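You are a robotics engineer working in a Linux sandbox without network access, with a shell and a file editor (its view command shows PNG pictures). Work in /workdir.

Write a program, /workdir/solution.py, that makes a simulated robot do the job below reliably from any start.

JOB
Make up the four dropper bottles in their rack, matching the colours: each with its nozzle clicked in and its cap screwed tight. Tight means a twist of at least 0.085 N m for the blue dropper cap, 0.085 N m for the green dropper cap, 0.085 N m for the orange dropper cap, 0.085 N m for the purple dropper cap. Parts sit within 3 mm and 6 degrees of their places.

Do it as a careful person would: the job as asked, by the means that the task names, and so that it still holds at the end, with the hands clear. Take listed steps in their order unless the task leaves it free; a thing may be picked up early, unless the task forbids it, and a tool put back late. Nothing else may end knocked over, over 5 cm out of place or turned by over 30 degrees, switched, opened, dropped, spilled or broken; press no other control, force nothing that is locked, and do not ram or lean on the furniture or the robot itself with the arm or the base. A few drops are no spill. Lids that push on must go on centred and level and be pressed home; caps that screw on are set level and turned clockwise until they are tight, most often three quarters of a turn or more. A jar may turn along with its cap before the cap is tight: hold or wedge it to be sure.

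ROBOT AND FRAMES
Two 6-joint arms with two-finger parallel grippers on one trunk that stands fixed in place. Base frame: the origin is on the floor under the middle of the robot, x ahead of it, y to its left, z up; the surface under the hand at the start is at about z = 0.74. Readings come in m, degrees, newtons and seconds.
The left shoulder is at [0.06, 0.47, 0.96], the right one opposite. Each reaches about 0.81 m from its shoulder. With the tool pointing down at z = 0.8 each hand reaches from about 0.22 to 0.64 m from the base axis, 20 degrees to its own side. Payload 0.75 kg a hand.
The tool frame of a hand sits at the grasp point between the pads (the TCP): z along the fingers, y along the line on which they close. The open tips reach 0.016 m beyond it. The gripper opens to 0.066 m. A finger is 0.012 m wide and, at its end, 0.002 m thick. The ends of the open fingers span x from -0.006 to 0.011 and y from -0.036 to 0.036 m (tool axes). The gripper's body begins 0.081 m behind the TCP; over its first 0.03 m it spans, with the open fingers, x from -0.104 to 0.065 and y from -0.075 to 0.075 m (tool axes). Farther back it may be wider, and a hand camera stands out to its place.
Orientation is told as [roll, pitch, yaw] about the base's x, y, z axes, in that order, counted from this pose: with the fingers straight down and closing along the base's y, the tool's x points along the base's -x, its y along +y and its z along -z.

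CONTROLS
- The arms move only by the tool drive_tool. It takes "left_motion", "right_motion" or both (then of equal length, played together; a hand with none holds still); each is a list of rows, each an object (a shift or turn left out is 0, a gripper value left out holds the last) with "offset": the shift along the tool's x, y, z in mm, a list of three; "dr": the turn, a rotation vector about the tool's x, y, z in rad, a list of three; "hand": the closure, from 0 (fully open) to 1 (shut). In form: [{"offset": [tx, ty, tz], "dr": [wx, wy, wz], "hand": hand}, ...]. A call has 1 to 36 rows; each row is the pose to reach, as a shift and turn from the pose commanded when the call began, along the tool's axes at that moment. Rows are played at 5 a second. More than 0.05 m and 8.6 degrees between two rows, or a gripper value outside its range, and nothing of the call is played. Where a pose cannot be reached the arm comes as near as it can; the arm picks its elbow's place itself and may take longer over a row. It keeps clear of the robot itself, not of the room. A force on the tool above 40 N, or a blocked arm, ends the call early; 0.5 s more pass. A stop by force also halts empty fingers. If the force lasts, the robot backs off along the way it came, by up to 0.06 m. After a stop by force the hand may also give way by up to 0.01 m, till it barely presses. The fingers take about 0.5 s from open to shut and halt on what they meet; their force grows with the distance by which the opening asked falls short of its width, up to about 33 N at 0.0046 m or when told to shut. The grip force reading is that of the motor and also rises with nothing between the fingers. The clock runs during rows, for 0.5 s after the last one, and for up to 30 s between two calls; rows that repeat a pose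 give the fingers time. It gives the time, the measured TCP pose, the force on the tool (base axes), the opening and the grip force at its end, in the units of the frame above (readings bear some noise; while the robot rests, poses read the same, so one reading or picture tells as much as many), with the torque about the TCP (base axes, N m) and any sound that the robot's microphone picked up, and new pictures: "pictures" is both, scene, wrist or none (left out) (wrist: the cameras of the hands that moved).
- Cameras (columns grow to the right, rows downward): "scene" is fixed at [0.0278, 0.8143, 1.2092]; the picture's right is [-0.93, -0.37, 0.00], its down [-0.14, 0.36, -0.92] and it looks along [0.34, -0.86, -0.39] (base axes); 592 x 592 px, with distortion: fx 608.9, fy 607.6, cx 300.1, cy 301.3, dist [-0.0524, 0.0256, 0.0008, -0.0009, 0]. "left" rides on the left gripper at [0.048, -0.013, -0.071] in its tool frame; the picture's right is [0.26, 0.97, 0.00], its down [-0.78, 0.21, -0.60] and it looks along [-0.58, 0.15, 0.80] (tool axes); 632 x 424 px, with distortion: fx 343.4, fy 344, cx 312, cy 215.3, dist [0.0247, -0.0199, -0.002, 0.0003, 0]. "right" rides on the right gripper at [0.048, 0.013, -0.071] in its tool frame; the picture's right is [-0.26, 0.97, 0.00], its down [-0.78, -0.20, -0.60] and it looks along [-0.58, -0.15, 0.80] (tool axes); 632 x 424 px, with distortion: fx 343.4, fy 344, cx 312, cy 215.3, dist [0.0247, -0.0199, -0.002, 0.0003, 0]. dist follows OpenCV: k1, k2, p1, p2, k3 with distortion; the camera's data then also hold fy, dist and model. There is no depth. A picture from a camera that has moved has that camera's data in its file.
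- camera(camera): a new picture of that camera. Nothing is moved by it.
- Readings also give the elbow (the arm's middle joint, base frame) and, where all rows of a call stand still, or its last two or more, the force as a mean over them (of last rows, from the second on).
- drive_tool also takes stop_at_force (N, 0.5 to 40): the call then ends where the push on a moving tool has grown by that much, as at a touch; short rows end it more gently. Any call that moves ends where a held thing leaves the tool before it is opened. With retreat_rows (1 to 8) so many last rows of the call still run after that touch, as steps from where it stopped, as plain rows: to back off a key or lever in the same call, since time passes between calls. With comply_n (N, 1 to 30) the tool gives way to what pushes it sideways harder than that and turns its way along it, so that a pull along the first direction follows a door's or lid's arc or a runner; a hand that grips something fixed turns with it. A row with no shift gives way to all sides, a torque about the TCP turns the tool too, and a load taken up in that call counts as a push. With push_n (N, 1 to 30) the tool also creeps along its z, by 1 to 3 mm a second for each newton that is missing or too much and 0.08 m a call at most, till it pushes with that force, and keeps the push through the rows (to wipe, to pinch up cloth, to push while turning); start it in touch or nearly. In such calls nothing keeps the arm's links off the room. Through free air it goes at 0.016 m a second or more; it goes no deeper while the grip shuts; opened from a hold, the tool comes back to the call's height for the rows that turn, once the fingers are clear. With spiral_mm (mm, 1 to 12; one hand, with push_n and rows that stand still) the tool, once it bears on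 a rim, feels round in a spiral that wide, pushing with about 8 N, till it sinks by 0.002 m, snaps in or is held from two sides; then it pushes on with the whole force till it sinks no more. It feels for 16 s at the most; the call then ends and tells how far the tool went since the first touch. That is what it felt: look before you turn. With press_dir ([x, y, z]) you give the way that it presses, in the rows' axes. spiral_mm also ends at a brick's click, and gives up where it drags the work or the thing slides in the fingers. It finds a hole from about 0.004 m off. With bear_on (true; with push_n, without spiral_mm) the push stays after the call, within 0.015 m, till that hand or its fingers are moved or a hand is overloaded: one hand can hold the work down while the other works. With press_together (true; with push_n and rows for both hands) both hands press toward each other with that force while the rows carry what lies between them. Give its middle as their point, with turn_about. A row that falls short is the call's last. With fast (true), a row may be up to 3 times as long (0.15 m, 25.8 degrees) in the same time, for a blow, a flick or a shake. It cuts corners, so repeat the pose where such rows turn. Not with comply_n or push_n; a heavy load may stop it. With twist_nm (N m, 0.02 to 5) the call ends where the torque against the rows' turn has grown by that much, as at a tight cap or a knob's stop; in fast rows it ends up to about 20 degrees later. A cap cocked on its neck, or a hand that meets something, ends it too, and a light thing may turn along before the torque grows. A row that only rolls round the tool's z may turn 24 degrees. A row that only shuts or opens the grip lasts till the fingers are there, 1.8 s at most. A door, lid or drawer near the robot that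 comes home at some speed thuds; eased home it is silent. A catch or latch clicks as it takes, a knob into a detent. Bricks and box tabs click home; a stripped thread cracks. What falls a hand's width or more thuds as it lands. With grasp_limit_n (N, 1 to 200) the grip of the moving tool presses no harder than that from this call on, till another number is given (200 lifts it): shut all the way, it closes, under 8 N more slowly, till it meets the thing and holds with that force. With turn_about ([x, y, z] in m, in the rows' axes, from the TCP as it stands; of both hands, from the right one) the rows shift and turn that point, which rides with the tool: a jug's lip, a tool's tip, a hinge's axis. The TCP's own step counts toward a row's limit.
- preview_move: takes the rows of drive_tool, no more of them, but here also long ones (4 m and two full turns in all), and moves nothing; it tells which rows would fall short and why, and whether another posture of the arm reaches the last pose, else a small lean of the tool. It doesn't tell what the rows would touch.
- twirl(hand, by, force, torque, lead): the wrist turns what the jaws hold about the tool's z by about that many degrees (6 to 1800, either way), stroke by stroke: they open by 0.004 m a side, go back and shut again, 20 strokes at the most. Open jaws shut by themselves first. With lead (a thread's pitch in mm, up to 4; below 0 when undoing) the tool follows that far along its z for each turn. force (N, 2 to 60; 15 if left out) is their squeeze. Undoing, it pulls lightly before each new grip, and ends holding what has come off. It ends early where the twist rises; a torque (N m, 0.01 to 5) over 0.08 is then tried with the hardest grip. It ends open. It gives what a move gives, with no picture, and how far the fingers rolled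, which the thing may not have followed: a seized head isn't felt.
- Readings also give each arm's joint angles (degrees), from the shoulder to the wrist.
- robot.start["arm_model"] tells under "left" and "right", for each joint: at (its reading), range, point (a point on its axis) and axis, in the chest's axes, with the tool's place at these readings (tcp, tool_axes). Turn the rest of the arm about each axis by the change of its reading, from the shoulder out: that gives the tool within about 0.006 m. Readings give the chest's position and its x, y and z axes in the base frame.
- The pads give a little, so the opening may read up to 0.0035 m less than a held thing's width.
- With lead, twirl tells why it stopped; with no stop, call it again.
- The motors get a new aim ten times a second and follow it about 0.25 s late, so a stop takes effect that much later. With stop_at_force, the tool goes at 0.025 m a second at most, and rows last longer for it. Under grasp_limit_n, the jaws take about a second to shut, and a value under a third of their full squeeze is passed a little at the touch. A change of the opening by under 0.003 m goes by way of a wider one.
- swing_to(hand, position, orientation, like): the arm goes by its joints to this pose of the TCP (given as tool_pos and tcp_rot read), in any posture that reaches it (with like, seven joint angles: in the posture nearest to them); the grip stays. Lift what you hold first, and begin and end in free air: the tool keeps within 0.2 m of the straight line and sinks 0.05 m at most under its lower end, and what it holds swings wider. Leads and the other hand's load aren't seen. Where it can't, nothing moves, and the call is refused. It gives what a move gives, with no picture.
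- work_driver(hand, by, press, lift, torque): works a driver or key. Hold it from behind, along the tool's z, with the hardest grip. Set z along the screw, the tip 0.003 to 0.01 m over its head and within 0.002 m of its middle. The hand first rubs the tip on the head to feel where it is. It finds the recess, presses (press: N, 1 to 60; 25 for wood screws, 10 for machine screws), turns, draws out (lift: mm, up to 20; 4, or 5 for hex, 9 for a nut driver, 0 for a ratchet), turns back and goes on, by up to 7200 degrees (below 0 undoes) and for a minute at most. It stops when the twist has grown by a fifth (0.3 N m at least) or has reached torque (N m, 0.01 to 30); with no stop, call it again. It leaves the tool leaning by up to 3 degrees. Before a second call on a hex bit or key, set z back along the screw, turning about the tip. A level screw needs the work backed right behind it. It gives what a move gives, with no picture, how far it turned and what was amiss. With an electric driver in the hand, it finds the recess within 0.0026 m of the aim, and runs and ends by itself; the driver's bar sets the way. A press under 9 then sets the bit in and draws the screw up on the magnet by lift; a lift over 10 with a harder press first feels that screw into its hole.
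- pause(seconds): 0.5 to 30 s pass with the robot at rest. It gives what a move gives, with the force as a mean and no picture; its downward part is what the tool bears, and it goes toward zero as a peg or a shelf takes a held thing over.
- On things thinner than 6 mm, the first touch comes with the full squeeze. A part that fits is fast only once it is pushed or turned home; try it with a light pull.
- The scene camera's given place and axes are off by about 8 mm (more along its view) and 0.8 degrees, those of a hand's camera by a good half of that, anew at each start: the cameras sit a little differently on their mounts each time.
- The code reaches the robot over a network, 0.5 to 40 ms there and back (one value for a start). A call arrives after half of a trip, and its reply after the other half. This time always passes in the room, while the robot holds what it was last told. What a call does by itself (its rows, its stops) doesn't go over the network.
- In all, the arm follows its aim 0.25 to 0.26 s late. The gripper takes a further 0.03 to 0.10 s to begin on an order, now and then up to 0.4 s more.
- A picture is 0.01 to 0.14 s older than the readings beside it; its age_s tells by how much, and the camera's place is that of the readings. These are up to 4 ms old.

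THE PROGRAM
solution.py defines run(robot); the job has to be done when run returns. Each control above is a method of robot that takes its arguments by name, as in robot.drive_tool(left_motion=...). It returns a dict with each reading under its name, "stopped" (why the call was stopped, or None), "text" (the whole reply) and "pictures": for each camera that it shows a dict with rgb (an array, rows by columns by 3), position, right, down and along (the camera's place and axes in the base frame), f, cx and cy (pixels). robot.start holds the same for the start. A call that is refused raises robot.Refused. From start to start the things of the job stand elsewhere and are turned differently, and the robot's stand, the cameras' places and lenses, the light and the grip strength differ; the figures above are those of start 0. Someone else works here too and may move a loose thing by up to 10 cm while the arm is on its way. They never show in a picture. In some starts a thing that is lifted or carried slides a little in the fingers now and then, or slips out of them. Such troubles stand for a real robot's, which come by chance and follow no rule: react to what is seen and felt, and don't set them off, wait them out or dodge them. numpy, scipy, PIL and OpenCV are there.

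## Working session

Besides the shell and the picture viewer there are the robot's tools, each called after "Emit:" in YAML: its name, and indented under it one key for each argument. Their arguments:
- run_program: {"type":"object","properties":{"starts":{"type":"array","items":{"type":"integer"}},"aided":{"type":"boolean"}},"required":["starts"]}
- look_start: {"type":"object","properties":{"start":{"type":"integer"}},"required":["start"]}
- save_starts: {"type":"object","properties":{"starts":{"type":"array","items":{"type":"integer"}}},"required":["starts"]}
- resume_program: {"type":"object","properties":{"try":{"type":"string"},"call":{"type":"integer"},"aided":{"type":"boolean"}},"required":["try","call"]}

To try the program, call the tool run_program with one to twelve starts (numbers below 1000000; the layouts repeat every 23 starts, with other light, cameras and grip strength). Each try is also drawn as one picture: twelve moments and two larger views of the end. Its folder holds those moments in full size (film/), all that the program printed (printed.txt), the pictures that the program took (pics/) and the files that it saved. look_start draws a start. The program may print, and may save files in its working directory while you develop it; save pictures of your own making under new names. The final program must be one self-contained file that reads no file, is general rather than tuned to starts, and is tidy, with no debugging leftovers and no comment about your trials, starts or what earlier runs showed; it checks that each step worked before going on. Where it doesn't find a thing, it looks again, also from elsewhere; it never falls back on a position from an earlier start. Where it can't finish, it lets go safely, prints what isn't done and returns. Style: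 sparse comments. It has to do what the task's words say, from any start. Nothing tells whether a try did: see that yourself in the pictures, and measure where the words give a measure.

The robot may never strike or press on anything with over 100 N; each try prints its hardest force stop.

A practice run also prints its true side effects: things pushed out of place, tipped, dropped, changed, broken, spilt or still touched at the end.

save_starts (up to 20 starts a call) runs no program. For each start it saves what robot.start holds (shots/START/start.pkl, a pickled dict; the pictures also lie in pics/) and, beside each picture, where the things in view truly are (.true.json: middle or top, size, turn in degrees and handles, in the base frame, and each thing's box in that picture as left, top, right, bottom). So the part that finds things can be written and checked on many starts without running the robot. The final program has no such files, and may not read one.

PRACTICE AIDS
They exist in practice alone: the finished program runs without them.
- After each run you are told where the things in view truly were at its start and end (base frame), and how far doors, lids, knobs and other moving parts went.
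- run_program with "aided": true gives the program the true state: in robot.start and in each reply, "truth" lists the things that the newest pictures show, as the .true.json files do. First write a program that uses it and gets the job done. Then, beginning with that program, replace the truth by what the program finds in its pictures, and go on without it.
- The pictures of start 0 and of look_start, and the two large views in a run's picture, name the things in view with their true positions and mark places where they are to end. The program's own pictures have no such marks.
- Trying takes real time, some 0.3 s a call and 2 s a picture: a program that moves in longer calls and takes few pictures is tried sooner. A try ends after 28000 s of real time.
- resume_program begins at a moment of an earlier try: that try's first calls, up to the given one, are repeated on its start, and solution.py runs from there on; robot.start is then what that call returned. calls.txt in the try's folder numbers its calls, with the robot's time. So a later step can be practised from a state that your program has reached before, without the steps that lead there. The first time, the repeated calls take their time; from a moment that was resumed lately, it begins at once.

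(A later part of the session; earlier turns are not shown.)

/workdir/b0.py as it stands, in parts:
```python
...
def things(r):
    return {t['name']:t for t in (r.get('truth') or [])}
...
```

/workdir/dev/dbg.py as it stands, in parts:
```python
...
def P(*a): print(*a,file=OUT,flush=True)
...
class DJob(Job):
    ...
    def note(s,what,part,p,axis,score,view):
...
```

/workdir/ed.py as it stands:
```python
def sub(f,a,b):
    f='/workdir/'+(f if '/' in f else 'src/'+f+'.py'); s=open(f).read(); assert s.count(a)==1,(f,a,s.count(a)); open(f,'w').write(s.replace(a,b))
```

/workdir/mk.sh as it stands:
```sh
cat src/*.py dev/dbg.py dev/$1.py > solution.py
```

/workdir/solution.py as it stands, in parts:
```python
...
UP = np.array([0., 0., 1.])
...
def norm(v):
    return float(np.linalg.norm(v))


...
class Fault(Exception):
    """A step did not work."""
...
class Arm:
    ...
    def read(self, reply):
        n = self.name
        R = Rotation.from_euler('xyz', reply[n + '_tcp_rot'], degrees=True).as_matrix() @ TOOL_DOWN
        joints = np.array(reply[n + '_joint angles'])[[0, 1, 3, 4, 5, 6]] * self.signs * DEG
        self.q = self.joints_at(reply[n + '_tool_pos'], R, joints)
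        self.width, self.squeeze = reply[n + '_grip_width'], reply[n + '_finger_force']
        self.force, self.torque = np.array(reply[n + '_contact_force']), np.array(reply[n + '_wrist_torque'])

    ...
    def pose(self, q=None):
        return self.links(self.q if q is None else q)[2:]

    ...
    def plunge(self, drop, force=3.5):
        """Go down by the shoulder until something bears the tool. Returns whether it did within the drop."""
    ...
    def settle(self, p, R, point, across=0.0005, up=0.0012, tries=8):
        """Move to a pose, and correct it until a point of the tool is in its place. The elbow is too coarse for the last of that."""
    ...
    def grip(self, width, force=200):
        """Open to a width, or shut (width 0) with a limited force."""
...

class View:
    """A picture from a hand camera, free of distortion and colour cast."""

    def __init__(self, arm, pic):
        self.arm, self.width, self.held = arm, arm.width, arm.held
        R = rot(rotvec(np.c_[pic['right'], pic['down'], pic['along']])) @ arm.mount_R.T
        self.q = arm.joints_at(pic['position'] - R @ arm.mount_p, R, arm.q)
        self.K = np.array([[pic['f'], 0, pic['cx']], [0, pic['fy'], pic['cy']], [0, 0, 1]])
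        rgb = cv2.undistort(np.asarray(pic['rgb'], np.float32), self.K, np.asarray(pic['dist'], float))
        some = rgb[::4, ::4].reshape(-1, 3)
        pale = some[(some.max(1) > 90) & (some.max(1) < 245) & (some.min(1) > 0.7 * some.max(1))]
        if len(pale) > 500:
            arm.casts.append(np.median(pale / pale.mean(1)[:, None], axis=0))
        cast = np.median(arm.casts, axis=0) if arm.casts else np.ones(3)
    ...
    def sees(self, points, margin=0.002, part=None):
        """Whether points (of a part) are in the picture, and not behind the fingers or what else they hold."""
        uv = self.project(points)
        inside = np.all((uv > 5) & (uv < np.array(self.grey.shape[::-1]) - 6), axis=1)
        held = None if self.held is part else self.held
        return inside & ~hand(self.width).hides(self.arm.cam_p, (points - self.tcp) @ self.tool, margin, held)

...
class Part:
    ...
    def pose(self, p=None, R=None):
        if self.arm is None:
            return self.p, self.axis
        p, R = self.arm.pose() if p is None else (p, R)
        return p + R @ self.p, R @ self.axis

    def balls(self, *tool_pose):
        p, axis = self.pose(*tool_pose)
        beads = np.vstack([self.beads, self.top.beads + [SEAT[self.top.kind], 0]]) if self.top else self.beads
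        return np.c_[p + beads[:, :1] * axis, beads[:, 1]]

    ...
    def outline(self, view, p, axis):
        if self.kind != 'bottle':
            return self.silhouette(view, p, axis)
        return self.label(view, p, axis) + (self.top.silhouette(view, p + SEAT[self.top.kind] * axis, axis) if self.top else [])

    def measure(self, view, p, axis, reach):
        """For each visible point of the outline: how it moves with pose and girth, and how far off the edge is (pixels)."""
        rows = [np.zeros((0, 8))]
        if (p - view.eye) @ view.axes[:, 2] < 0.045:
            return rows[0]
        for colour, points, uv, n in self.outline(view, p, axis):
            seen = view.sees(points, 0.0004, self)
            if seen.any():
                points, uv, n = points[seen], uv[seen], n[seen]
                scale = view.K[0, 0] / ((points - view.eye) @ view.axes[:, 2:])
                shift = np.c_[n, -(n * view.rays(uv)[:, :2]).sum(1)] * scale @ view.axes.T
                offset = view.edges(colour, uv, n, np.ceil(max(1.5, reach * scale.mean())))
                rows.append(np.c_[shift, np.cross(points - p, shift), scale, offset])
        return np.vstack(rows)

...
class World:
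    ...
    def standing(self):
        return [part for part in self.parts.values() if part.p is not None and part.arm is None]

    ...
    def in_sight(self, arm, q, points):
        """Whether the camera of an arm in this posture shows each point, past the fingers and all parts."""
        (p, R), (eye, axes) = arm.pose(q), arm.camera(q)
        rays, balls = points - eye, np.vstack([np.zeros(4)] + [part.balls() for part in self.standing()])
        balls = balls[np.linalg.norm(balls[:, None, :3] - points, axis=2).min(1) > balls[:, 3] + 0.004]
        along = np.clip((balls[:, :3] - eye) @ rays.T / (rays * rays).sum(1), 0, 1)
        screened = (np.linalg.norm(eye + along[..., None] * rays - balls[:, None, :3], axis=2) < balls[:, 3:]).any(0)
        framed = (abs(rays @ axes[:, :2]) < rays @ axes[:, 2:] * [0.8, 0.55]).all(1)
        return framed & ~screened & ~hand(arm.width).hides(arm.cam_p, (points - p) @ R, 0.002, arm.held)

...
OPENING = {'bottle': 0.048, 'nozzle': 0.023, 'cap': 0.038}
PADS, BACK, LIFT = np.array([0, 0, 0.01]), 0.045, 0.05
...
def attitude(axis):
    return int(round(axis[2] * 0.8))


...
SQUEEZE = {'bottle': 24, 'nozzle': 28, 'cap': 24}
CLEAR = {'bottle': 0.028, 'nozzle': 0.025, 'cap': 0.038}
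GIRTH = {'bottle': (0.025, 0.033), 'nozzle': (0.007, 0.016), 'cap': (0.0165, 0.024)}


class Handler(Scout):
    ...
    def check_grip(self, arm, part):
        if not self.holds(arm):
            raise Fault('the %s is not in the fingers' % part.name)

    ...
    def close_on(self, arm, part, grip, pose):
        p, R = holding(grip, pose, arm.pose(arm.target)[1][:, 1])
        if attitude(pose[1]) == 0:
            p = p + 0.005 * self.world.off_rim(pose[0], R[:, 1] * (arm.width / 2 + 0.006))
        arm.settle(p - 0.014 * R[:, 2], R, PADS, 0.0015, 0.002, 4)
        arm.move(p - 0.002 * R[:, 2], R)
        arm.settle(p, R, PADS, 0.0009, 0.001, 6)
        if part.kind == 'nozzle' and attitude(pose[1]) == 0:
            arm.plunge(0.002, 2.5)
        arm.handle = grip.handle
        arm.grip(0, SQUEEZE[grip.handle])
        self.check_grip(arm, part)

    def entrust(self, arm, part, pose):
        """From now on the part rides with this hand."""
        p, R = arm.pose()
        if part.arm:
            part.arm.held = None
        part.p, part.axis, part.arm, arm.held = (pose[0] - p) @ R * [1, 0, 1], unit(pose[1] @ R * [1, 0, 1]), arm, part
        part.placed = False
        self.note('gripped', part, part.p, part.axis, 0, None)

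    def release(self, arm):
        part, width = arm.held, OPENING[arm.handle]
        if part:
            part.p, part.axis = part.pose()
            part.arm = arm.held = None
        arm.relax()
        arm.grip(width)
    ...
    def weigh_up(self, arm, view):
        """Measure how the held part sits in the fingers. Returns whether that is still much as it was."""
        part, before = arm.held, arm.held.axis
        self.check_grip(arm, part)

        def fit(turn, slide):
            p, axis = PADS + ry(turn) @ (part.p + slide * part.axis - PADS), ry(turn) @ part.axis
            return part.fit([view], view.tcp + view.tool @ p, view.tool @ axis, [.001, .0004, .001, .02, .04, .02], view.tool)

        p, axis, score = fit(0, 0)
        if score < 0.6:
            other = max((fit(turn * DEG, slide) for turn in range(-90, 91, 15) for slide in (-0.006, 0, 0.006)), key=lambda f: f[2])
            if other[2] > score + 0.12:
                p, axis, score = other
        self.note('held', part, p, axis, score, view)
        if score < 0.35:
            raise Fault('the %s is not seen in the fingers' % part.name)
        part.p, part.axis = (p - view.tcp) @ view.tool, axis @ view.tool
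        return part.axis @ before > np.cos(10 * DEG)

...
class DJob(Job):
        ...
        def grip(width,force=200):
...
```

```bash
cd /workdir; cat src/i_plan.py src/j_job.py src/l_run.py; cat dev/dbg.py dev/g3.py dev/g4.py dev/g5.py
```

```text
OPENING = {'bottle': 0.048, 'nozzle': 0.023, 'cap': 0.038}
PADS, BACK, LIFT = np.array([0, 0, 0.01]), 0.045, 0.05
# Angles between the fingers and the part's axis, for carries from and to standing (1), lying (0) or upside down (-1).
LEANS = {(1, 1): (0, 6, 12, 18, 24, 29, 35, 40, 45, -20, -35), (0, 1): (-42, -48, -51, 48, 55, 59, 62),
         (0, 0): [way * lean for lean in range(42, 139, 12) for way in (1, -1)], (-1, 0): (128, 135, -135, -142)}
# The table leaves no room for more lean than this; a part that is set down a little askew rights itself.
MOST_LEAN = -40 * DEG, 51 * DEG
Grip = collections.namedtuple('Grip', 'p axis handle')


def attitude(axis):
    return int(round(axis[2] * 0.8))


def basis(z, y):
    y = unit(y - z * (y @ z))
    return np.c_[np.cross(y, z), y, z]


def lean_of(axis):
    return np.arctan2(-axis[0], -axis[2])


def in_hand(part, lean, upright=True):
    """The part's middle and axis in the axes of a tool that holds it, and what the fingers close on."""
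    s, c = np.sin(lean * DEG), np.cos(lean * DEG)
    axis, handle = np.array([-s, 0, -c]), 'cap' if part.capped and upright else part.kind
    along = {'bottle': 0.004 * upright, 'cap': -0.0055 + SEAT['cap'] * part.capped,
             'nozzle': 0.006 * (abs(s) + abs(c)) - 0.0013 if upright else 0.002}[handle]
    offset = 0.0035 * np.sign(s) * (part.kind == 'nozzle' and not upright and abs(lean) < 63)
    return Grip(PADS - axis * along + offset * np.array([-c, 0, s]), axis, handle)


def holding(grip, pose, jaws):
    """The tool pose that puts a held part at a pose, with the jaws closing along the given line."""
    axis, lean = grip[1], lean_of(grip[1])
    if attitude(pose[1]) == 1 and abs(lean) < 68 * DEG:
        axis = ry(np.clip(lean, *MOST_LEAN) - lean) @ axis
    R = basis(pose[1], jaws) @ basis(axis, np.array([0., 1, 0])).T
    return pose[0] - R @ grip[0], R


class Planner:
    """Finds how to bring a part to its place, setting it down on the way if need be."""

    def __init__(self, world, part):
        self.world, self.part, self.rooms = world, part, {}
        self.margin, self.slack = (0.0005, 2 * DEG) if part.arm else (0.003, 0.)
        self.things, self.full_rack = [other for other in world.standing() if other is not part], world.full_rack()

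    def room(self, arm, handle, p, full):
        things = tuple(other for other in self.things + self.full_rack * full if norm((other.p - p)[:2]) > 0.008)
        if (arm, handle, things) not in self.rooms:
            self.rooms[arm, handle, things] = self.world.room(arm, OPENING[handle], things, (self.world.other(arm).rest, 0.066))
        return self.rooms[arm, handle, things]

    def stance(self, arm, grip, pose, full=False, bold=False):
        """The cost and joint angles of the best way to hold the part at a pose (with the rack as it is, or full), or None.

        A bold one may come very near other things, and have one finger higher than the other."""
        facing, lying, options = heading(arm.facing(pose[0])), attitude(pose[1]) == 0, []
        square, margin = unit(np.cross(pose[1], UP if lying else facing)), self.margin - 0.004 * bold
        rolls = (0, 8, -8, 16, -16, 24, -24) if bold else (0,)
        for turn in np.add.outer(rolls, (0, 180)).ravel() if lying else range(-180, 180, 15):
            p, R = holding(grip, pose, rot(pose[1] * turn * DEG) @ square)
            q = arm.solve(p, R, None, self.slack) if R[2, 2] < -0.3 else None
            if q is not None:
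                strain = 4 * abs(R[:, 2] @ np.cross(UP, facing)) + 0.1 * abs(q[5]) + 10 * abs(R[2, 1]) * lying
                strain += 30 * max(0, 1.2 - q[2]) ** 2 + 20 * max(0, 0.55 - abs(q[4])) ** 2
                options.append((strain, p, R, q))
        best, room = None, self.room(arm, grip.handle, pose[0], full)
        for strain, p, R, q in sorted(options, key=lambda option: option[0]):
            if best and best[0] < strain:
                break
            gap = room(q)
            if gap > margin:
                near = [arm.solve(p + way, R, q, 2 * self.slack) for way in (-BACK * R[:, 2], LIFT * UP)]
                if all(n is not None and room(n) > 2 * abs(margin) for n in near):
                    cost = strain + 12 * max(0, 1 - gap / 0.012) ** 2
                    best = (cost, q) if not best or cost < best[0] else best
        return best

    def shut_in(self):
        """Whether a full rack would leave no way to pick the part up."""
        part, stands = self.part, attitude(self.part.axis)
        leans = [lean for (start, _), leans in LEANS.items() if start == stands for lean in leans]
        return not any(self.stance(arm, in_hand(part, lean, stands == 1), part.pose(), True) for arm in self.world.arms for lean in leans)

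    def plan(self, direct=True, bold=False):
        """The first carry on the way home: arm, grip, joint angles to pick up, and pose to set down (None for home).

        None if there is no way."""
        part = self.part
        poses = [part.pose(), (self.world.home(part), UP)]

        @functools.lru_cache(None)
        def stance(arm, lean, upright, i):
            return self.stance(arm, in_hand(part, lean, upright), poses[i], i > 1 and part.kind != 'bottle', bold and i == 0)

        def carries(i, targets):
            stands = attitude(poses[i][1])
            for j, rest in targets.items():
                leans = LEANS.get((stands, attitude(poses[j][1])), ()) if j > 1 or stands == 1 and (direct or i) else ()
                for arm, lean in itertools.product(self.world.arms, leans):
                    first = stance(arm, lean, stands == 1, i)
                    second = first and stance(arm, lean, stands == 1, j)
                    if second:
                        awkward = (lean < 0) + abs(lean) / 25 if stands == 1 else lean in (-51, 62)
                        if attitude(poses[j][1]) == stands == 0:
                            awkward = abs(abs(lean) - 90) / 25
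                        yield rest + 2 + first[0] + second[0] + awkward + 3 * norm(poses[i][0] - poses[j][0]), arm, lean, first[1], j

        targets, spots = {1: 0.}, None
        for depth, axes in enumerate(([], [UP], [UP], attitudes(part.kind, True))):
            spots = spots or axes and self.spots()
            first = len(poses)
            poses += [(spot + UP * part.depth(axis), axis) for axis in axes for spot in spots]
            costs = {i: min((carry[0] for carry in carries(i, targets)), default=None) for i in range(first, len(poses))}
            targets.update({i: cost for i, cost in costs.items() if cost})
            best = min(carries(0, targets), key=lambda carry: carry[0], default=None)
            if best and (best[0] < 8 * (depth + 1) or depth > 1 + bold):
                _, arm, lean, q, j = best
                return arm, in_hand(part, lean, attitude(part.axis) == 1), q, poses[j] if j > 1 else None

    def spots(self):
        """A spread of free places: near the part, between the arms and near its home."""
        free, chosen = self.world.free_spots(self.part), []
        for wish, count in ((self.part.pose()[0], 6), (np.array([0.34, 0, TABLE]), 14), (self.world.home(self.part), 17)):
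            for spot in sorted(free, key=lambda spot: norm(spot - wish)):
                if len(chosen) < count and all(norm(spot - other) > 0.045 for other in chosen):
                    chosen.append(spot)
        return chosen

    def meeting(self, arm, grip):
        """Where the other hand can hold the bottle that an arm carries by its cap.

        Returns the joint angles to bring it there, the other hand's grip and joint angles, and those for twisting."""
        holder, options, best = self.world.other(arm), [], None
        side, upright = in_hand(self.part, 90, False), in_hand(self.part, 0)
        side = side._replace(p=side.p - 0.005 * UP)

        def stances(who, grip, spot, turn, steps_back):
            p, R = holding(grip, (spot, UP), heading(who.facing(spot) + (90 + turn) * DEG))
            return [who.solve(p - k * BACK * R[:, 2], R) for k in range(steps_back + 1)]

        for x, y, z in itertools.product((0.34, 0.38, 0.42, 0.46), (0.04, 0.1, -0.02), (0.85, 0.88, 0.91)):
            spot = np.array([x, arm.side * y, z])
            twisting = [q for turn in (50, 25, 0, -25, -50) for q in stances(arm, upright, spot, turn, turn == 50)]
            for turn, swivel in itertools.product((0, -20, 20), (0, -25, 25)):
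                mine, theirs = stances(arm, grip, spot, swivel, 1) + twisting, stances(holder, side, spot, turn, 2)
                if all(q is not None for q in mine + theirs) and min(abs(q[4]) for q in theirs[:2]) > 20 * DEG:
                    strain = 50 * (z - 0.85) + 0.05 * (abs(turn) + abs(swivel)) + 20 * max(0, 1.2 - min(q[2] for q in mine + theirs))
                    options.append((strain + 20 * max(0, 0.45 - abs(mine[0][4])), spot, mine, theirs))
        room = self.world.room(arm, OPENING['cap'], self.things, (holder.rest, 0.066))
        for strain, spot, mine, theirs in sorted(options, key=lambda option: option[0]):
            if best and best[0] < strain:
                break
            beside = [self.world.room(holder, OPENING['bottle'], self.things, (q, OPENING['cap'])) for q in mine]
            gaps = [room(q) for q in mine] + [gap(q) for gap in beside for q in theirs]
            gaps += [np.linalg.norm(other.balls()[:, :3] - spot + 0.034 * UP, axis=1).min() - 0.035 for other in self.things]
            cost = strain + 1000 * max(0, 0.015 - min(gaps))
            if min(gaps) > 0.006 and (not best or cost < best[0]):
                best = cost, mine[0], side, theirs[0], mine[2]
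        if not best:
            raise Fault('no room to tighten the ' + self.part.top.name)
        return best[1:]


# Inward azimuth, radius, height, tilt and spin of the tool.
SURVEY = [(-15, .22, 1.08, -12, -10), (25, .22, 1.10, -12, 10), (55, .30, 1.10, -12, 25), (72, .45, 1.08, -8, 60),
          (42, .46, 1.02, 5, 10), (12, .42, 1.02, 5, 30), (-12, .42, 1.02, 0, -35)]
SIGHT = unit([-0.25, 0, 1])
# Height over its home at which a part stands on the rim that it has to pass, and at which it rests once past it.
RIM, REST = {'bottle': 0.016, 'nozzle': 0.007, 'cap': 0.013}, {'bottle': 0., 'nozzle': 0.0045, 'cap': 0.003}
# How far off the middle it still gets past that rim.
PLAY = {'bottle': 0.0015, 'nozzle': 0.0011, 'cap': 0.0018}


class Scout:
    """Moves the arms through free air and finds things."""

    def __init__(self, robot):
        self.robot = robot
        self.arms = [Arm(self, 'left'), Arm(self, 'right')]
        self.world = World(self.arms)
        self.sounds = ''

    def call(self, control, **arguments):
        try:
            reply = getattr(self.robot, control)(**arguments)
        except self.robot.Refused as refusal:
            raise Refusal('a move was refused: %s' % refusal)
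        if 'left_tool_pos' in reply:
            for arm in self.arms:
                arm.read(reply)
        self.sounds += str(reply.get('heard') or '')
        return reply

    def look(self, arm):
        self.call('pause', seconds=0.5)
        return View(arm, self.call('camera', camera=arm.name)['pictures'][arm.name])

    def travel(self, arm, goal):
        for stop in self.world.route(arm, goal):
            start = arm.q
            for q in np.linspace(start, stop, int(abs(stop - start)[:5].max() / (50 * DEG)) + 2)[1:]:
                arm.glide(q)

    def park(self, arm):
        if abs(arm.q - arm.rest).max() > 3 * DEG:
            self.travel(arm, arm.rest)

    def free_hand(self, arm, width=0.066):
        """Make one empty hand ready, with the other out of its way."""
        self.park(self.world.other(arm))
        if abs(arm.width - width) > 0.002:
            arm.grip(width)

    def look_from(self, arm, postures):
        """A view from each posture that the arm can get to."""
        views = []
        for q in postures:
            with contextlib.suppress(Fault):
                self.travel(arm, q)
                views.append(self.look(arm))
        return views

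    def sweep(self, arm, shift=0):
        self.free_hand(arm)
        gap, postures = self.world.room(arm), []
        for azimuth, radius, z, tilt, spin in SURVEY:
            azimuth = -arm.side * (azimuth + shift) * DEG
            q = arm.solve(np.r_[arm.shoulder[:2], z] + heading(azimuth) * radius, tool(azimuth, tilt * DEG, arm.side * spin * DEG))
            if q is not None and gap(q) > 0.02:
                postures.append(q)
        return self.look_from(arm, postures)

    def orbit(self, arm, target, count, distances=(.23, .32), marks=None):
        """Views of a place (that show most of the marked points), in postures as unlike as can be."""
        self.free_hand(arm)
        gap, poses = self.world.room(arm), []
        for turn, tilt, spin, distance in itertools.product((-50, -25, 0, 25, 50), (-15, 10, 25, 42), range(-150, 151, 50), distances):
            R = tool(arm.facing(target) + turn * DEG, tilt * DEG, spin * DEG)
            q = arm.solve(target - R @ (arm.cam_p + unit(SIGHT - [0, 6 * arm.cam_p[1], 0]) * distance), R)
            if q is not None and gap(q) > 0.025 and unit(target - arm.camera(q)[0])[2] < -0.68:
                poses.append(q)
        if marks is not None:
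            poses = sorted(poses, key=lambda q: -self.world.in_sight(arm, q, marks).sum())[:max(count, len(poses) // 3)]
        chosen, tour = [arm.q], [arm.q]
        while len(chosen) <= min(count, len(poses)):
            chosen.append(max(poses, key=lambda q: min(norm((q - c) * [3, 2, 1.5, 1, 1, .5]) for c in chosen)))
        chosen.pop(0)
        while chosen:
            tour.append(chosen.pop(int(np.argmin([norm(q - tour[-1]) for q in chosen]))))
        return self.look_from(arm, tour[1:])

    def nearer(self, p):
        return min(self.arms, key=lambda arm: norm(p - arm.shoulder))

    def survey(self):
        world, views = self.world, []
        for arm in sorted(self.arms, key=lambda arm: -abs(arm.pose()[0][1])):
            self.park(arm)
        for shift in (0, 14, -12):
            views += self.sweep(self.arms[0], shift) + self.sweep(self.arms[1], shift)
            rack, _ = sight_rack(views, 0.06)
            if rack is not None:
                break
        else:
            raise Fault('the rack was not found')
        for arm in self.arms[::-1]:
            views += self.orbit(arm, np.r_[rack[:2], RACK_TOP], 9)
        rack, sights = sight_rack(views, 0.07)
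        rack, self.rms = calibrate(self.arms, sights, rack)
        for view in views:
            view.place()
        leaflet = chart_leaflet(views)
        world.ground = np.maximum(chart_trays(views), TABLE if leaflet is None else leaflet)
        world.set_rack(rack)
        self.spot(views, list(world.parts.values()))

    def spot(self, views, parts):
        """Search pictures for lost parts."""
        for colour in HUES:
            wanted = [part for part in parts if part.colour == colour]
            taken = [part.p for part in self.world.standing() if not part.lost]
            for part, pose in search(views, wanted, self.world.heights, taken).items() if wanted else []:
                (part.p, part.axis), part.lost = pose, False

    def spot_in_rack(self, views, part):
        """Whether a bottle stands in some well, or a nozzle or cap rests on its bottle."""
        world, bottle = self.world, self.world.bottle_for(part)
        places = [world.home(part, colour) + REST[part.kind] * UP for colour in (HUES if part is bottle else [part.colour] * bottle.placed)]
        for shift, tilt in ((0.0015, 0.01), (0.004, 0.15)) if places else ():
            fits = [part.fit(nearest_views(views, p, 4), p, UP, [shift] * 3 + [tilt] * 3, reach=0.008) for p in places]
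            p, axis, score = max(fits, key=lambda fit: fit[2])
            self.note('stock', part, p, axis, score, None)
            if score > 0.5:
                part.p, part.axis, part.lost = p, axis if axis[2] < np.cos(5 * DEG) else UP, False
                part.placed = part is bottle and part.axis is UP and norm(p - world.home(part)) < 0.005
                return True
        return False

    def find(self, part):
        """Look for a part round its last place, then all over the table."""
        places, views = [np.array([x, y, TABLE]) for x in (0.33, 0.55) for y in (0, 0.22, -0.22, 0.45, -0.45)], []
        if part.p is not None:
            last = np.r_[part.p[:2], TABLE]
            places = [last] + sorted(places, key=lambda p: norm(p - last))
        for place in places:
            views = views[-8:] + self.orbit(self.nearer(place), place, 4, (.3, .36))
            if not self.spot_in_rack(views, part):
                self.spot(views, [part])
            if not part.lost:
                return
        part.p = None
        raise Fault('the %s was not found' % part.name)

    def take_stock(self):
        """Look at the rack again, and at what stands in it."""
        world = self.world
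        place = np.r_[world.rack[:2], RACK_TOP]
        marks = np.array([world.home(bottle) + z * UP for bottle in world.bottles for z in (-0.01, 0.02, 0.05)])
        views = self.orbit(self.nearer(place), place, 4, (.26, .32, .38), marks)
        rack, sights = sight_rack(views, 0.015)
        if len(sights) < 2:
            views += self.sweep(self.arms[0]) + self.sweep(self.arms[1])
            rack, sights = sight_rack(views, 0.015)
        if not sights:
            raise Fault('the rack was not found')
        world.set_rack(fit_rack(sights, rack))
        for part in world.parts.values():
            if (part.lost or part.placed and part.kind == 'bottle') and not self.spot_in_rack(views, part):
                part.lost, part.placed = True, False
        self.spot(views, [part for part in world.parts.values() if part.lost])

    def note(self, *what):
        pass


def run(robot):
    job = Job(robot)
    try:
        job.work()
    except Exception as fault:
        print('Stopping: %s.' % fault)
    job.let_go()
    undone = job.undone()
    print('Not done: %s.' % '; '.join(undone) if undone else 'All four bottles are made up.')


import pickle, time, traceback
np.set_printoptions(precision=1,suppress=True,linewidth=200)
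OUT=open('out.txt','w')
def P(*a): print(*a,file=OUT,flush=True)
def overlay(v,part,p,axis,size=240):
    c=v.project(p); half=(part.height*0.7+0.012+0.01*bool(part.top))*v.K[0,0]/max(.03,(p-v.eye)@v.axes[:,2]); k=size/2/half
    im=cv2.warpAffine(v.rgb[...,::-1].copy(),np.array([[k,0,size/2-k*c[0]],[0,k,size/2-k*c[1]]]),(size,size),flags=cv2.INTER_CUBIC)
    im=((im/255.)**.7*255).astype(np.uint8)
    for col,pts,uv,n in part.outline(v,p,axis):
        s=v.sees(pts,0.0004,part); o=v.edges(col,uv,n,2)
        for u,nn,ss,oo in zip(uv,n,s,o):
            cv2.circle(im,tuple(int(x) for x in np.clip(((u-c)*k+size/2)*4,-9999,9999)),4,(0,255,255) if ss and abs(oo)<1 else (0,0,255) if ss else (255,255,0),-1,cv2.LINE_AA,2)
    return im
class DJob(Job):
    def __init__(s,robot):
        s.T={}; s.n=0; s.LOG=[]; s.PICS=[]; s.NOTES=[]; s.IMS=[]; s.truth(robot.start); s.r=robot.start; s.t0=time.time(); super().__init__(robot)
    def truth(s,r):
        for t in r.get('truth') or []: s.T[t['name'].replace(' dropper','')]=t
    def call(s,what,**kw):
        pre=[(a.aim.copy(),a.q.copy(),a.way.copy(),a.target.copy(),a.trim.copy(),a.push.copy()) for a in s.arms]
        try: r=super().call(what,**kw)
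        except Exception as e: P('   !!',s.n,what,repr(e)[:200]); raise
        s.n+=1; s.r=r; s.truth(r)
        s.LOG.append((what,kw,{k:v for k,v in r.items() if k not in('pictures','text','truth')},pre,[a.q.copy() for a in s.arms]))
        if r.get('stopped') or r.get('heard'): P('   !',s.n,what,r.get('stopped'),r.get('heard'))
        return r
    def look(s,arm):
        s.call('pause',seconds=0.5); pic=s.call('camera',camera=arm.name)['pictures'][arm.name]; s.PICS.append((s.n,arm.name,pic,arm.q.copy(),arm.width,dict(s.T),arm.errors.copy()))
        v=View(arm,pic); v.n=s.n; v.rgb=cv2.undistort(np.asarray(pic['rgb']),v.K,np.asarray(pic['dist'],float)); return v
    def note(s,what,part,p,axis,score,view):
        if what=='fault': P(s.n,'FAULT',type(p).__name__,p,'@',' < '.join(f.name for f in traceback.extract_tb(p.__traceback__)[::-1][:5])); return
        s.NOTES.append((s.n,what,part and part.name,p,axis,score,dict(s.T)))
        if part is None: P(s.n,what,(p[:2]*1e3),'%.1f'%(p[2]/DEG),'rms %.2f'%np.sqrt(np.mean(axis**2)),score); return
        if what in('twist','turn'):
            c,b=s.T[part.colour+' cap'],s.T[part.colour+' bottle']
            P(s.n,what,'rel %d bot y%d t%d'%((c['yaw']-b['yaw']+180)%360-180,b['yaw'],b['tilt']),'dz %.0f'%((c['centre'][2]-b['centre'][2])*1e3),'T %.2f load %.2f'%(p,axis) if what=='twist' else p*1e3); return
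        t=s.T.get(part.name); a=part.arm
        d='' if not t or what=='gripped' else 'err %s t%d y%d'%((p-t['centre'])*1e3,t['tilt'],t['yaw'])
        loc=''
        if a: tp,R=a.pose(); lp,la=(p,axis) if what=='gripped' else ((p-tp)@R,axis@R); loc='%s loc %s lean %.0f/%.0f w %.1f F %.0f'%(a.name[0],lp*1e3,np.arctan2(-la[0],-la[2])/DEG,la[1]/DEG,a.width*1e3,a.force[2])
        if a and what[:5] in('press','felt'): loc='F %.0f'%a.force[2]
        if what in('over','felt') and part.kind!='bottle' or what[:5]=='press':
            b=s.T[part.colour+' bottle']; n=s.T[part.colour+(' nozzle' if part.kind=='cap' else ' bottle')]; loc='rel %s bt%d '%((np.array(t['centre'])-n['centre'])[:2]*1e3,b['tilt'])+loc
        P(s.n,what,part.name,'' if what=='gripped' else p*1e3,'%.2f'%score if view or what=='stock' else '%.1f'%(score*1e3),d,loc)
        if view:
            im=overlay(view,part,p,axis); cv2.putText(im,'%d %s %.2f'%(s.n,what,score),(3,14),0,.5,(0,255,0),1); s.IMS.append(im)
    def attempt(s,part,direct=True):
        super().attempt(part,direct); s.save('n%d'%s.n); P('--',s.n,part.name,'clock %.0f real %.0f'%(s.r.get('clock',0),time.time()-s.t0))
        if sum(p.faults for p in s.world.parts.values())>=MAXF: raise Fault('dev stop')
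    def survey(s):
        if s.world.rack is None:
            super().survey(); s.save('n%d'%s.n); P('--',s.n,'survey rms %.2f'%np.median(s.rms),'lost',[p.name for p in s.world.parts.values() if p.lost],'err',[(p.name,(p.p-s.T[p.name]['centre'])*1e3) for p in s.world.standing() if p.name in s.T and norm(p.p-s.T[p.name]['centre'])>.007],'odd',[(p.name,p.axis) for p in s.world.standing() if p.axis[2]<.9])
    def save(s,name):
        W=s.world; pickle.dump(dict(start={k:s.robot.start[k] for k in s.robot.start if k!='truth'},arms=[{k:v for k,v in a.__dict__.items() if k not in('job','held')} for a in s.arms],
            parts={k:{x:(y.kind if x=='top' and y else y) for x,y in p.__dict__.items() if x!='arm'} for k,p in W.parts.items()},ground=W.ground,rack=W.rack,n=s.n,T=s.T),open(name+'.pkl','wb')); P('saved',name,s.n)
    @classmethod
    def restore(cls,robot,file):
        S=pickle.load(open(file,'rb')); now=robot.start; robot.start=S['start']; s=cls(robot); s.n=S['n']; s.T=S['T']
        for a,d in zip(s.arms,S['arms']): a.__dict__.update(d)
        for k,d in S['parts'].items():
            p=s.world.parts[k]; p.__dict__.update({x:y for x,y in d.items() if x in('p','axis','lost','placed','tight')})
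            if d.get('top'): p.top=s.world.parts[d['top'],k[1]]
            if d.get('done') and k[0]=='bottle': p.placed=True
            elif d.get('done'): s.world.parts['bottle',k[1]].take_on(p)
        s.world.ground=S['ground']; s.world.set_rack(S['rack']); return s
    def dump(s):
        pickle.dump(dict(start=s.robot.start,pics=s.PICS,log=s.LOG,T=s.T,notes=s.NOTES),open('data.pkl','wb')); pickle.dump(s.IMS,open('ims.pkl','wb')); P('calls %d pics %d clock %.0f real %.0f cpu %.0f'%(s.n,len(s.PICS),s.r.get('clock',0),time.time()-s.t0,time.process_time()))
def begin(robot):
    if len(robot.start.get('pictures',{}))==3: return DJob(robot)
    return DJob.restore(robot,open('/workdir/resume.txt').read().strip())
MAXF=9
def run(robot):
    J=begin(robot)
    try:
        J.work(); J.let_go(); P('UNDONE',J.undone())
    except Exception: P(traceback.format_exc()[-620:])
    finally: J.dump()
class TJob(DJob):
    """Drops a carried part at chosen carries."""
    def pick(s,arm,part,grip,q):
        ok=super().pick(arm,part,grip,q)
        if ok: s.picks+=1; s.due=s.picks in s.drops
        return ok
    def travel(s,arm,goal):
        if arm.held and s.due:
            s.due=False; stop=s.world.route(arm,goal)[0]; arm.glide(arm.q+(stop-arm.q)*s.rng.uniform(.1,.8))
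            P(s.n,'INJECT drop',arm.held.name,arm.held.pose()[0]*1e3)
            c=arm.closure; arm.closure=max(0,1-(arm.width+.012)/.066); arm.send([arm.aim]); arm.closure=c; arm.send([arm.aim]*2)
            t=s.T[arm.held.name]; raise Fault('the held thing left the tool')
        super().travel(arm,goal)
def run(robot):
    J=TJob(robot); J.rng=np.random.default_rng(int(abs(robot.start['left_tool_pos'][0])*1e7)); J.picks=0; J.due=False
    J.drops={int(J.rng.integers(1,6)),int(J.rng.integers(7,13)),int(J.rng.integers(14,22))}
    try:
        J.work(); P('UNDONE',J.undone())
    except Exception: P(traceback.format_exc()[-620:])
    finally: J.dump()
def run(robot):
    J=begin(robot); W=J.world; part=W.parts['nozzle','purple']; arm=J.arms[1]
    try:
        orig=arm.grip
        def grip(width,force=200):
            if width: return orig(width,force)
            def show(tag):
                v=J.look(arm); t=J.T[part.name]; tp,R=arm.pose()
                r=part.fit([v],part.p,UP,[.003]*3+[.1]*3); cv2.imwrite('s_%s.png'%tag,v.rgb[...,::-1])
                P(tag,'w %.1f sq %.1f'%(arm.width*1e3,arm.squeeze),t['centre'],t['tilt'],'loc',(r[0]-tp)@R*1e3,r[1]@R/DEG,'%.2f'%r[2])
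            show('0')
            orig(0,5); show('1')
            orig(0,force); show('2')
            raise Fault('end')
        arm.grip=grip
        J.fetch(part)
    except Exception: P(traceback.format_exc()[-120:])
    finally: J.dump()
```

View /workdir/v/m.png

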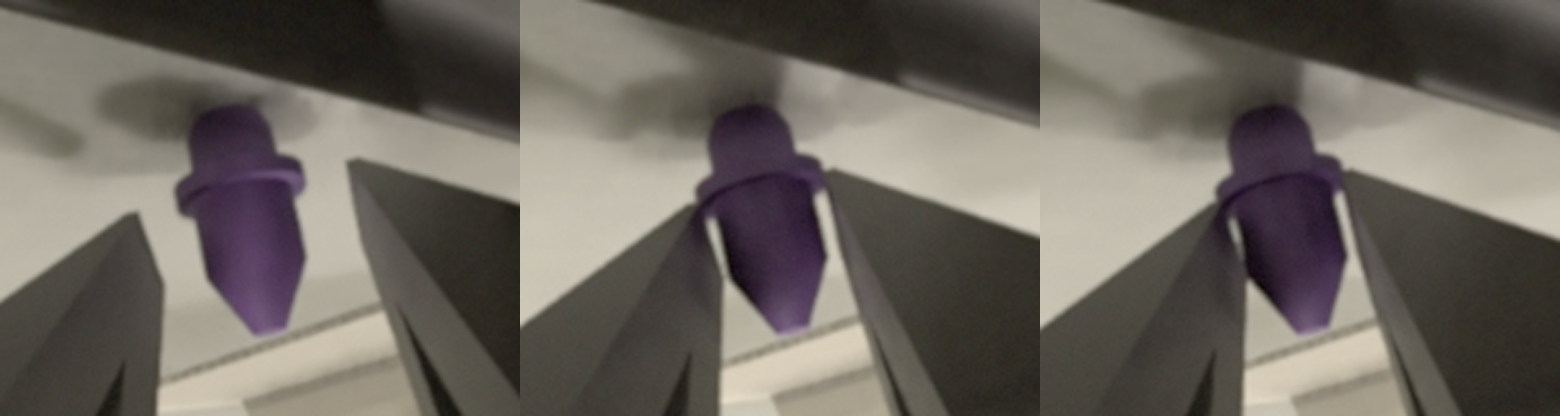

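```bash
cd /workdir; ls runs | tail -12; cat t60.py; cat runs/040*/out.txt
```

```text
037_start2
038_start11
038_start21
038_start3
038_start5
039_start49
039_start53
039_start60
039_start61
039_start62
039_start65
040_start49
import glob,re,numpy as np
rows=[]
for r in sorted(glob.glob('/workdir/runs/03[3-9]_*')):
    g=None
    for l in open(r+'/out.txt'):
        m=re.search(r'(gripped|held) \w+ nozzle .* ([lr]) loc \[([^\]]*)\] lean (-?\d+)/\S+ w ([\d.]+)',l)
        if not m: continue
        loc=np.array(m[3].split(),float); lean=float(m[4])
        if m[1]=='gripped': g=(loc,lean,float(m[5]))
        elif g and g[2]<10.9:
            def co(loc,lean,pt):
                s,c=np.sin(np.radians(lean)),np.cos(np.radians(lean)); d=np.array(pt)-loc[[0,2]]
                return 12+d@[-s,-c], d@[-c,s]
            rows.append((g[1],lean,g[2],*(loc-g[0])[[0,2]],*co(loc,lean,(3.2,17.6)),*co(loc,lean,(6,16)),r[14:],m[2])); g=None
        else: g=None
rows.sort()
print('lean held w dx dz | visual corner height,ahead | box corner')
for r in rows[::2][:22]+rows[-30:]: print('%3.0f %3.0f %4.1f %5.1f %5.1f | %5.1f %5.1f | %5.1f %5.1f %s %s'%r)
A=np.array([r[:9] for r in rows]); print(len(A),'min box',np.sort(A[:,7])[:8].round(1),'min vis',np.sort(A[:,5])[:8].round(1))
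482 hover purple nozzle [ 652.5 -209.9  752.2] 0.88 err [-1.5 -0.9  0.2] t0 y138 
0 w 23.2 sq 0.1 [0.654, -0.209, 0.752] 0 loc [ 4.7 -0.1 14.3] [-40.4   0.7 -40.6] 0.67
1 w 13.7 sq 6.6 [0.656, -0.209, 0.752] 1 loc [ 4.5  0.1 14.6] [-40.9   1.8 -40. ] 0.52
2 w 12.6 sq 32.5 [0.656, -0.21, 0.752] 2 loc [ 4.4 -0.2 14.7] [-41.    1.8 -39.9] 0.51
~~~~~~~~^^^^^^^^^^^^^^^^^^^^^^^^^
  File "solution.py", line 1932, in grip
    raise Fault('end')
<run_path>.Fault: end

calls 495 pics 4 clock 0 real 20 cpu 2
```

```bash
cd /workdir; cat ed.py sm.py; grep -h FAULT runs/03[89]_*/out.txt | cut -c1-170; mkdir -p old/v6; cp src/*.py old/v6/; cat off.py
```

```text
def sub(f,a,b):
    f='/workdir/'+(f if '/' in f else 'src/'+f+'.py'); s=open(f).read(); assert s.count(a)==1,(f,a,s.count(a)); open(f,'w').write(s.replace(a,b))
import sys,glob,re,pickle,numpy as np
for d in sorted(glob.glob('runs/%s*'%sys.argv[1])):
    print('==',d); pecks=0; low=[]; tw=[]; dz=''
    for l in open(d+'/out.txt'):
        l=l.rstrip(); w=l.split()
        if not w or w[0]=='saved' or 'snap' in l or l.startswith('  ') and '!' not in l[:6]: continue
        if w[0]=='--' and 'survey' not in l:
            print('%s %s.%s p%d%s%s |'%(w[1],w[2][0],w[3][0],pecks,''.join(' %s'%x for x in low),' tw%s %s'%(tw[-3:],dz) if tw else ''),end=' '); pecks=0; low=[]; tw=[]
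        elif len(w)>1 and w[1]=='felt': pecks+=1
        elif len(w)>1 and w[1]=='twist': tw.append(float(w[-1])); dz='dz'+w[w.index('dz')+1]+'/%d'%len(tw)
        elif len(w)>1 and w[1] in('hover','held','home','join','stock'):
            m=re.search(r'\] (\d\.\d\d)',l)
            if m and float(m.group(1))<(.5 if w[1]=='held' else .6): low.append('%s%s'%(w[1],m.group(1)[1:]))
        elif len(w)>1 and w[1] in('turn','gripped','rack','press'): pass
        else: print('\n',l[:170].replace('a move was refused: it found no way there; nothing moved',''),end=' ')
    print()
686 FAULT Fault the purple cap is not in the fingers @ check_grip < close_on < pick < fetch < attempt
716 FAULT Fault the purple cap is not in the fingers @ check_grip < close_on < pick < fetch < attempt
743 FAULT Fault no room to turn the purple cap @ seat_cap < fetch < attempt
779 FAULT Fault no way to take hold of a part @ fetch < attempt
796 FAULT Fault no way to take hold of a part @ fetch < attempt
964 FAULT Fault the orange bottle is not seen in the other hand @ join_in < tighten < seat_bottle < fetch < attempt
1342 FAULT Fault no way to take hold of a part @ fetch < attempt
1362 FAULT Fault no way to take hold of a part @ fetch < attempt
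1379 FAULT Fault no way to take hold of a part @ fetch < attempt
1396 FAULT Fault no way to take hold of a part @ fetch < attempt
487 FAULT Fault the purple nozzle is not in the fingers @ check_grip < close_on < pick < fetch < attempt
545 FAULT Fault no way to take hold of a part @ fetch < attempt
1154 FAULT Fault no way to take hold of a part @ fetch < attempt
1174 FAULT Fault no way to take hold of a part @ fetch < attempt
1191 FAULT Fault no way to take hold of a part @ fetch < attempt
1208 FAULT Fault no way to take hold of a part @ fetch < attempt
332 FAULT Fault no room to put down the orange nozzle @ viewpoint < bring < approach < insert < seat_nozzle
960 FAULT Fault the orange bottle is not where it was @ pick < fetch < attempt
984 FAULT Fault the orange bottle is not where it was @ pick < fetch < attempt
import types,pickle,glob; DBG=0
exec(''.join(open(f).read() for f in sorted(glob.glob('/workdir/src/*.py'))))
np.set_printoptions(precision=2,suppress=True,linewidth=170)
st=pickle.load(open('/workdir/shots/4/start.pkl','rb'))
job=types.SimpleNamespace(robot=types.SimpleNamespace(start=st)); L,Rr=Arm(job,'left'),Arm(job,'right')
def load(run,cal=False):
    D=pickle.load(open(run+'/data.pkl','rb')); job=types.SimpleNamespace(robot=types.SimpleNamespace(start=D['start']))
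    A=[Arm(job,'left'),Arm(job,'right')]; V=[]
    for n,name,pic,q,w,T,err in D['pics']:
        a=A[name=='right']; a.q,a.width=q,w
        if cal: a.set_errors(err)
        v=View(a,pic); v.n=n; v.T=T; v.rgb=cv2.undistort(pic['rgb'],v.K,np.asarray(pic['dist'],float)); V.append(v)
    D['n0']=D['pics'][0][0]-1-next(i for i,l in enumerate(D['log']) if l[0]=='camera')
    return D,A,V
def overlay(v,part,p,axis,size=300,half=None):
    c=v.project(p); half=half or (part.height*0.75+0.004)*v.K[0,0]/((p-v.eye)@v.axes[:,2]); k=size/2/half
    im=cv2.warpAffine(v.rgb[...,::-1].copy(),np.array([[k,0,size/2-k*c[0]],[0,k,size/2-k*c[1]]]),(size,size),flags=cv2.INTER_CUBIC)
    for col,pts,uv,n in part.outline(v,p,axis):
        s=v.sees(pts,0.0004,part); o=v.edges(col,uv,n,2)
        for u,nn,ss,oo in zip(uv,n,s,o):
            cv2.circle(im,tuple(int(x) for x in ((u-c)*k+size/2)*4),4,(0,255,255) if ss and abs(oo)<1 else (0,0,255) if ss else (255,255,0),-1,cv2.LINE_AA,2)
    return im
def state(file):
    S=pickle.load(open(file,'rb')); job=types.SimpleNamespace(robot=types.SimpleNamespace(start=S['start'])); A=[Arm(job,'left'),Arm(job,'right')]; W=World(A)
    for a,d in zip(A,S['arms']): a.__dict__.update(d)
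    for k,d in S['parts'].items():
        p=W.parts[k]; p.__dict__.update({x:y for x,y in d.items() if x in('p','axis','lost','placed','tight','faults')})
        if d.get('top'): p.top=W.parts[d['top'],k[1]]
    W.ground=S['ground']; W.set_rack(S['rack']); return W
```

```bash
cd /workdir; cat > /tmp/p.py <<'EOF'
from ed import sub
sub('d_view','''class View:
    """A picture from a hand camera, free of distortion and colour cast."""

    def __init__(self, arm, pic):
        self.arm, self.width, self.held = arm, arm.width, arm.held
''','''def screened(eye, points, balls):
    """Whether some ball lies between the eye and each point."""
    rays, centres = points - eye, balls[:, :3] - eye
    along = np.clip(centres @ rays.T / (rays * rays).sum(1), 0, 1)
    return (np.linalg.norm(along[..., None] * rays - centres[:, None], axis=2) < balls[:, 3:]).any(0)


class View:
    """A picture from a hand camera, free of distortion and colour cast."""

    def __init__(self, arm, pic, things=()):
        self.arm, self.width, self.held = arm, arm.width, arm.held
        self.things = {part: part.balls() for part in things if not part.lost}
''')
sub('f_part','''            return rows[0]
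        for colour, points, uv, n in self.outline(view, p, axis):
            seen = view.sees(points, 0.0004, self)
''','''            return rows[0]
        others = np.vstack([np.zeros(4)] + [balls for part, balls in view.things.items() if part is not self and norm(balls[0, :3] - p) < 0.12])
        for colour, points, uv, n in self.outline(view, p, axis):
            seen = view.sees(points, 0.0004, self) & ~screened(view.eye, points, others)
''')
sub('h_world','''        along = np.clip((balls[:, :3] - eye) @ rays.T / (rays * rays).sum(1), 0, 1)
        screened = (np.linalg.norm(eye + along[..., None] * rays - balls[:, None, :3], axis=2) < balls[:, 3:]).any(0)
''','')
sub('h_world',"return framed & ~screened & ~hand","return framed & ~screened(eye, points, balls) & ~hand")
sub('j_job',"['pictures'][arm.name])","['pictures'][arm.name], self.world.standing())")
sub('dev/dbg.py',"v=View(arm,pic);","v=View(arm,pic,s.world.standing());")
sub('k_work',"if score < 0.35:\n            raise Fault('the %s is not seen in the fingers'","if score < 0.25:\n            raise Fault('the %s is not seen in the fingers'")
sub('k_work','''        if part.kind == 'nozzle' and attitude(pose[1]) == 0:
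            arm.plunge(0.002, 2.5)
        arm.handle = grip.handle
        arm.grip(0, SQUEEZE[grip.handle])
        self.check_grip(arm, part)
''','''        arm.handle = grip.handle
        if part.kind == 'nozzle':
            self.pinch(arm, attitude(pose[1]))
        arm.grip(0, SQUEEZE[grip.handle])
        self.check_grip(arm, part)

    def pinch(self, arm, stands):
        """Shut gently on a nozzle. Squeezed at the edge of its collar, a standing one would shoot out: go higher then."""
        if stands == 0:
            arm.plunge(0.002, 2.5)
        arm.grip(0, 5)
        for _ in range(2):
            self.note('pinch', None, arm.width, None, None, None)
            if stands == 1 and arm.width > COLLAR:
                p, R = arm.pose()
                arm.grip(OPENING['nozzle'])
                arm.settle(p + 0.0015 * UP, R, PADS, 0.0007, 0.0006, 6)
                arm.grip(0, 5)
''')
sub('k_work',"'cap': (0.0165, 0.024)}\n","'cap': (0.0165, 0.024)}\nCOLLAR = 0.0122\n")
sub('i_plan',"(abs(s) + abs(c)) - 0.0013","(abs(s) + abs(c)) - 0.001")
sub('dev/dbg.py',"        s.NOTES.append((s.n,what","        if what=='pinch': P(s.n,'pinch %.1f'%(p*1e3)); return\n        s.NOTES.append((s.n,what")
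sub('./sm.py',"'rack','press')","'rack','press','pinch')")
EOF
python /tmp/p.py; sh mk.sh g3; cat resume.txt; python -c "import ast;ast.parse(open('solution.py').read())"; grep -n "saved" runs/039_start49/out.txt | head -12; sed -n 1,8p runs/039_start49/calls.txt
```

```text
/workdir/runs/039_start49/n476.pkl
1:saved n111 111
12:saved n180 180
21:saved n223 223
29:saved n255 255
37:saved n286 286
42:saved n313 313
52:saved n345 345
57:saved n375 375
67:saved n412 412
72:saved n440 440
82:saved n476 476
90:saved n508 508
1 1.4 s swing_to
2 2.8 s swing_to
3 4.3 s swing_to
4 5.7 s swing_to
5 6.7 s swing_to
6 7.7 s pause
7 7.7 s camera
8 9.2 s swing_to
```

Emit:
resume_program:
  try: "039_start49"
  call: 476
  aided: true

```text
start 49: the program ran to its end; ended at 1471 s after 824 calls; force stops 0; side effects: none; picture: runs/041_start49/film.png
truly, at the start (base frame, m): dropper rack middle [0.567, 0.083, 0.751], turned -62.0 degrees; blue dropper bottle middle [0.449, 0.2, 0.774], turned 176.0 degrees; green dropper bottle middle [0.356, 0.044, 0.774], turned 169.0 degrees; orange dropper bottle middle [0.653, 0.407, 0.774], turned 121.0 degrees; purple dropper bottle middle [0.429, 0.435, 0.778], turned 151.0 degrees; blue dropper nozzle middle [0.522, -0.331, 0.752], turned -97.0 degrees; blue dropper cap middle [0.394, -0.175, 0.758], turned 158.0 degrees; green dropper nozzle middle [0.461, -0.374, 0.752], turned 129.0 degrees; green dropper cap middle [0.51, -0.388, 0.758], turned -90.0 degrees; orange dropper nozzle middle [0.457, -0.241, 0.756], turned -101.0 degrees; orange dropper cap middle [0.43, 0.086, 0.758], turned -24.0 degrees; purple dropper nozzle middle [0.654, -0.209, 0.752], turned 138.0 degrees; purple dropper cap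 middle [0.606, -0.18, 0.762], turned -94.0 degrees; job tray middle [0.525, -0.223, 0.748], turned -90.0 degrees
truly, at the end (base frame, m): dropper rack middle [0.568, 0.083, 0.751], turned -62.0 degrees; blue dropper bottle middle [0.53, 0.161, 0.78], turned 58.0 degrees; green dropper bottle middle [0.556, 0.11, 0.78], turned 115.0 degrees; orange dropper bottle middle [0.584, 0.059, 0.78], turned -94.0 degrees; purple dropper bottle middle [0.61, 0.007, 0.78], turned 116.0 degrees; blue dropper cap middle [0.53, 0.161, 0.82], turned -18.0 degrees; green dropper cap middle [0.556, 0.11, 0.821], turned 156.0 degrees; orange dropper cap middle [0.584, 0.059, 0.82], turned 53.0 degrees; purple dropper nozzle middle [0.676, -0.19, 0.746], turned 154.0 degrees; purple dropper cap middle [0.606, -0.18, 0.762], turned -94.0 degrees; job tray middle [0.489, 0.384, 0.746], turned -99.0 degrees
Trying again: the purple nozzle is not in the fingers.
Trying again: the right hand is held up.
Trying again: the right hand is held up.
Trying again: the right hand is held up.
Trying again: the right hand is held up.
Trying again: the right hand is held up.
```

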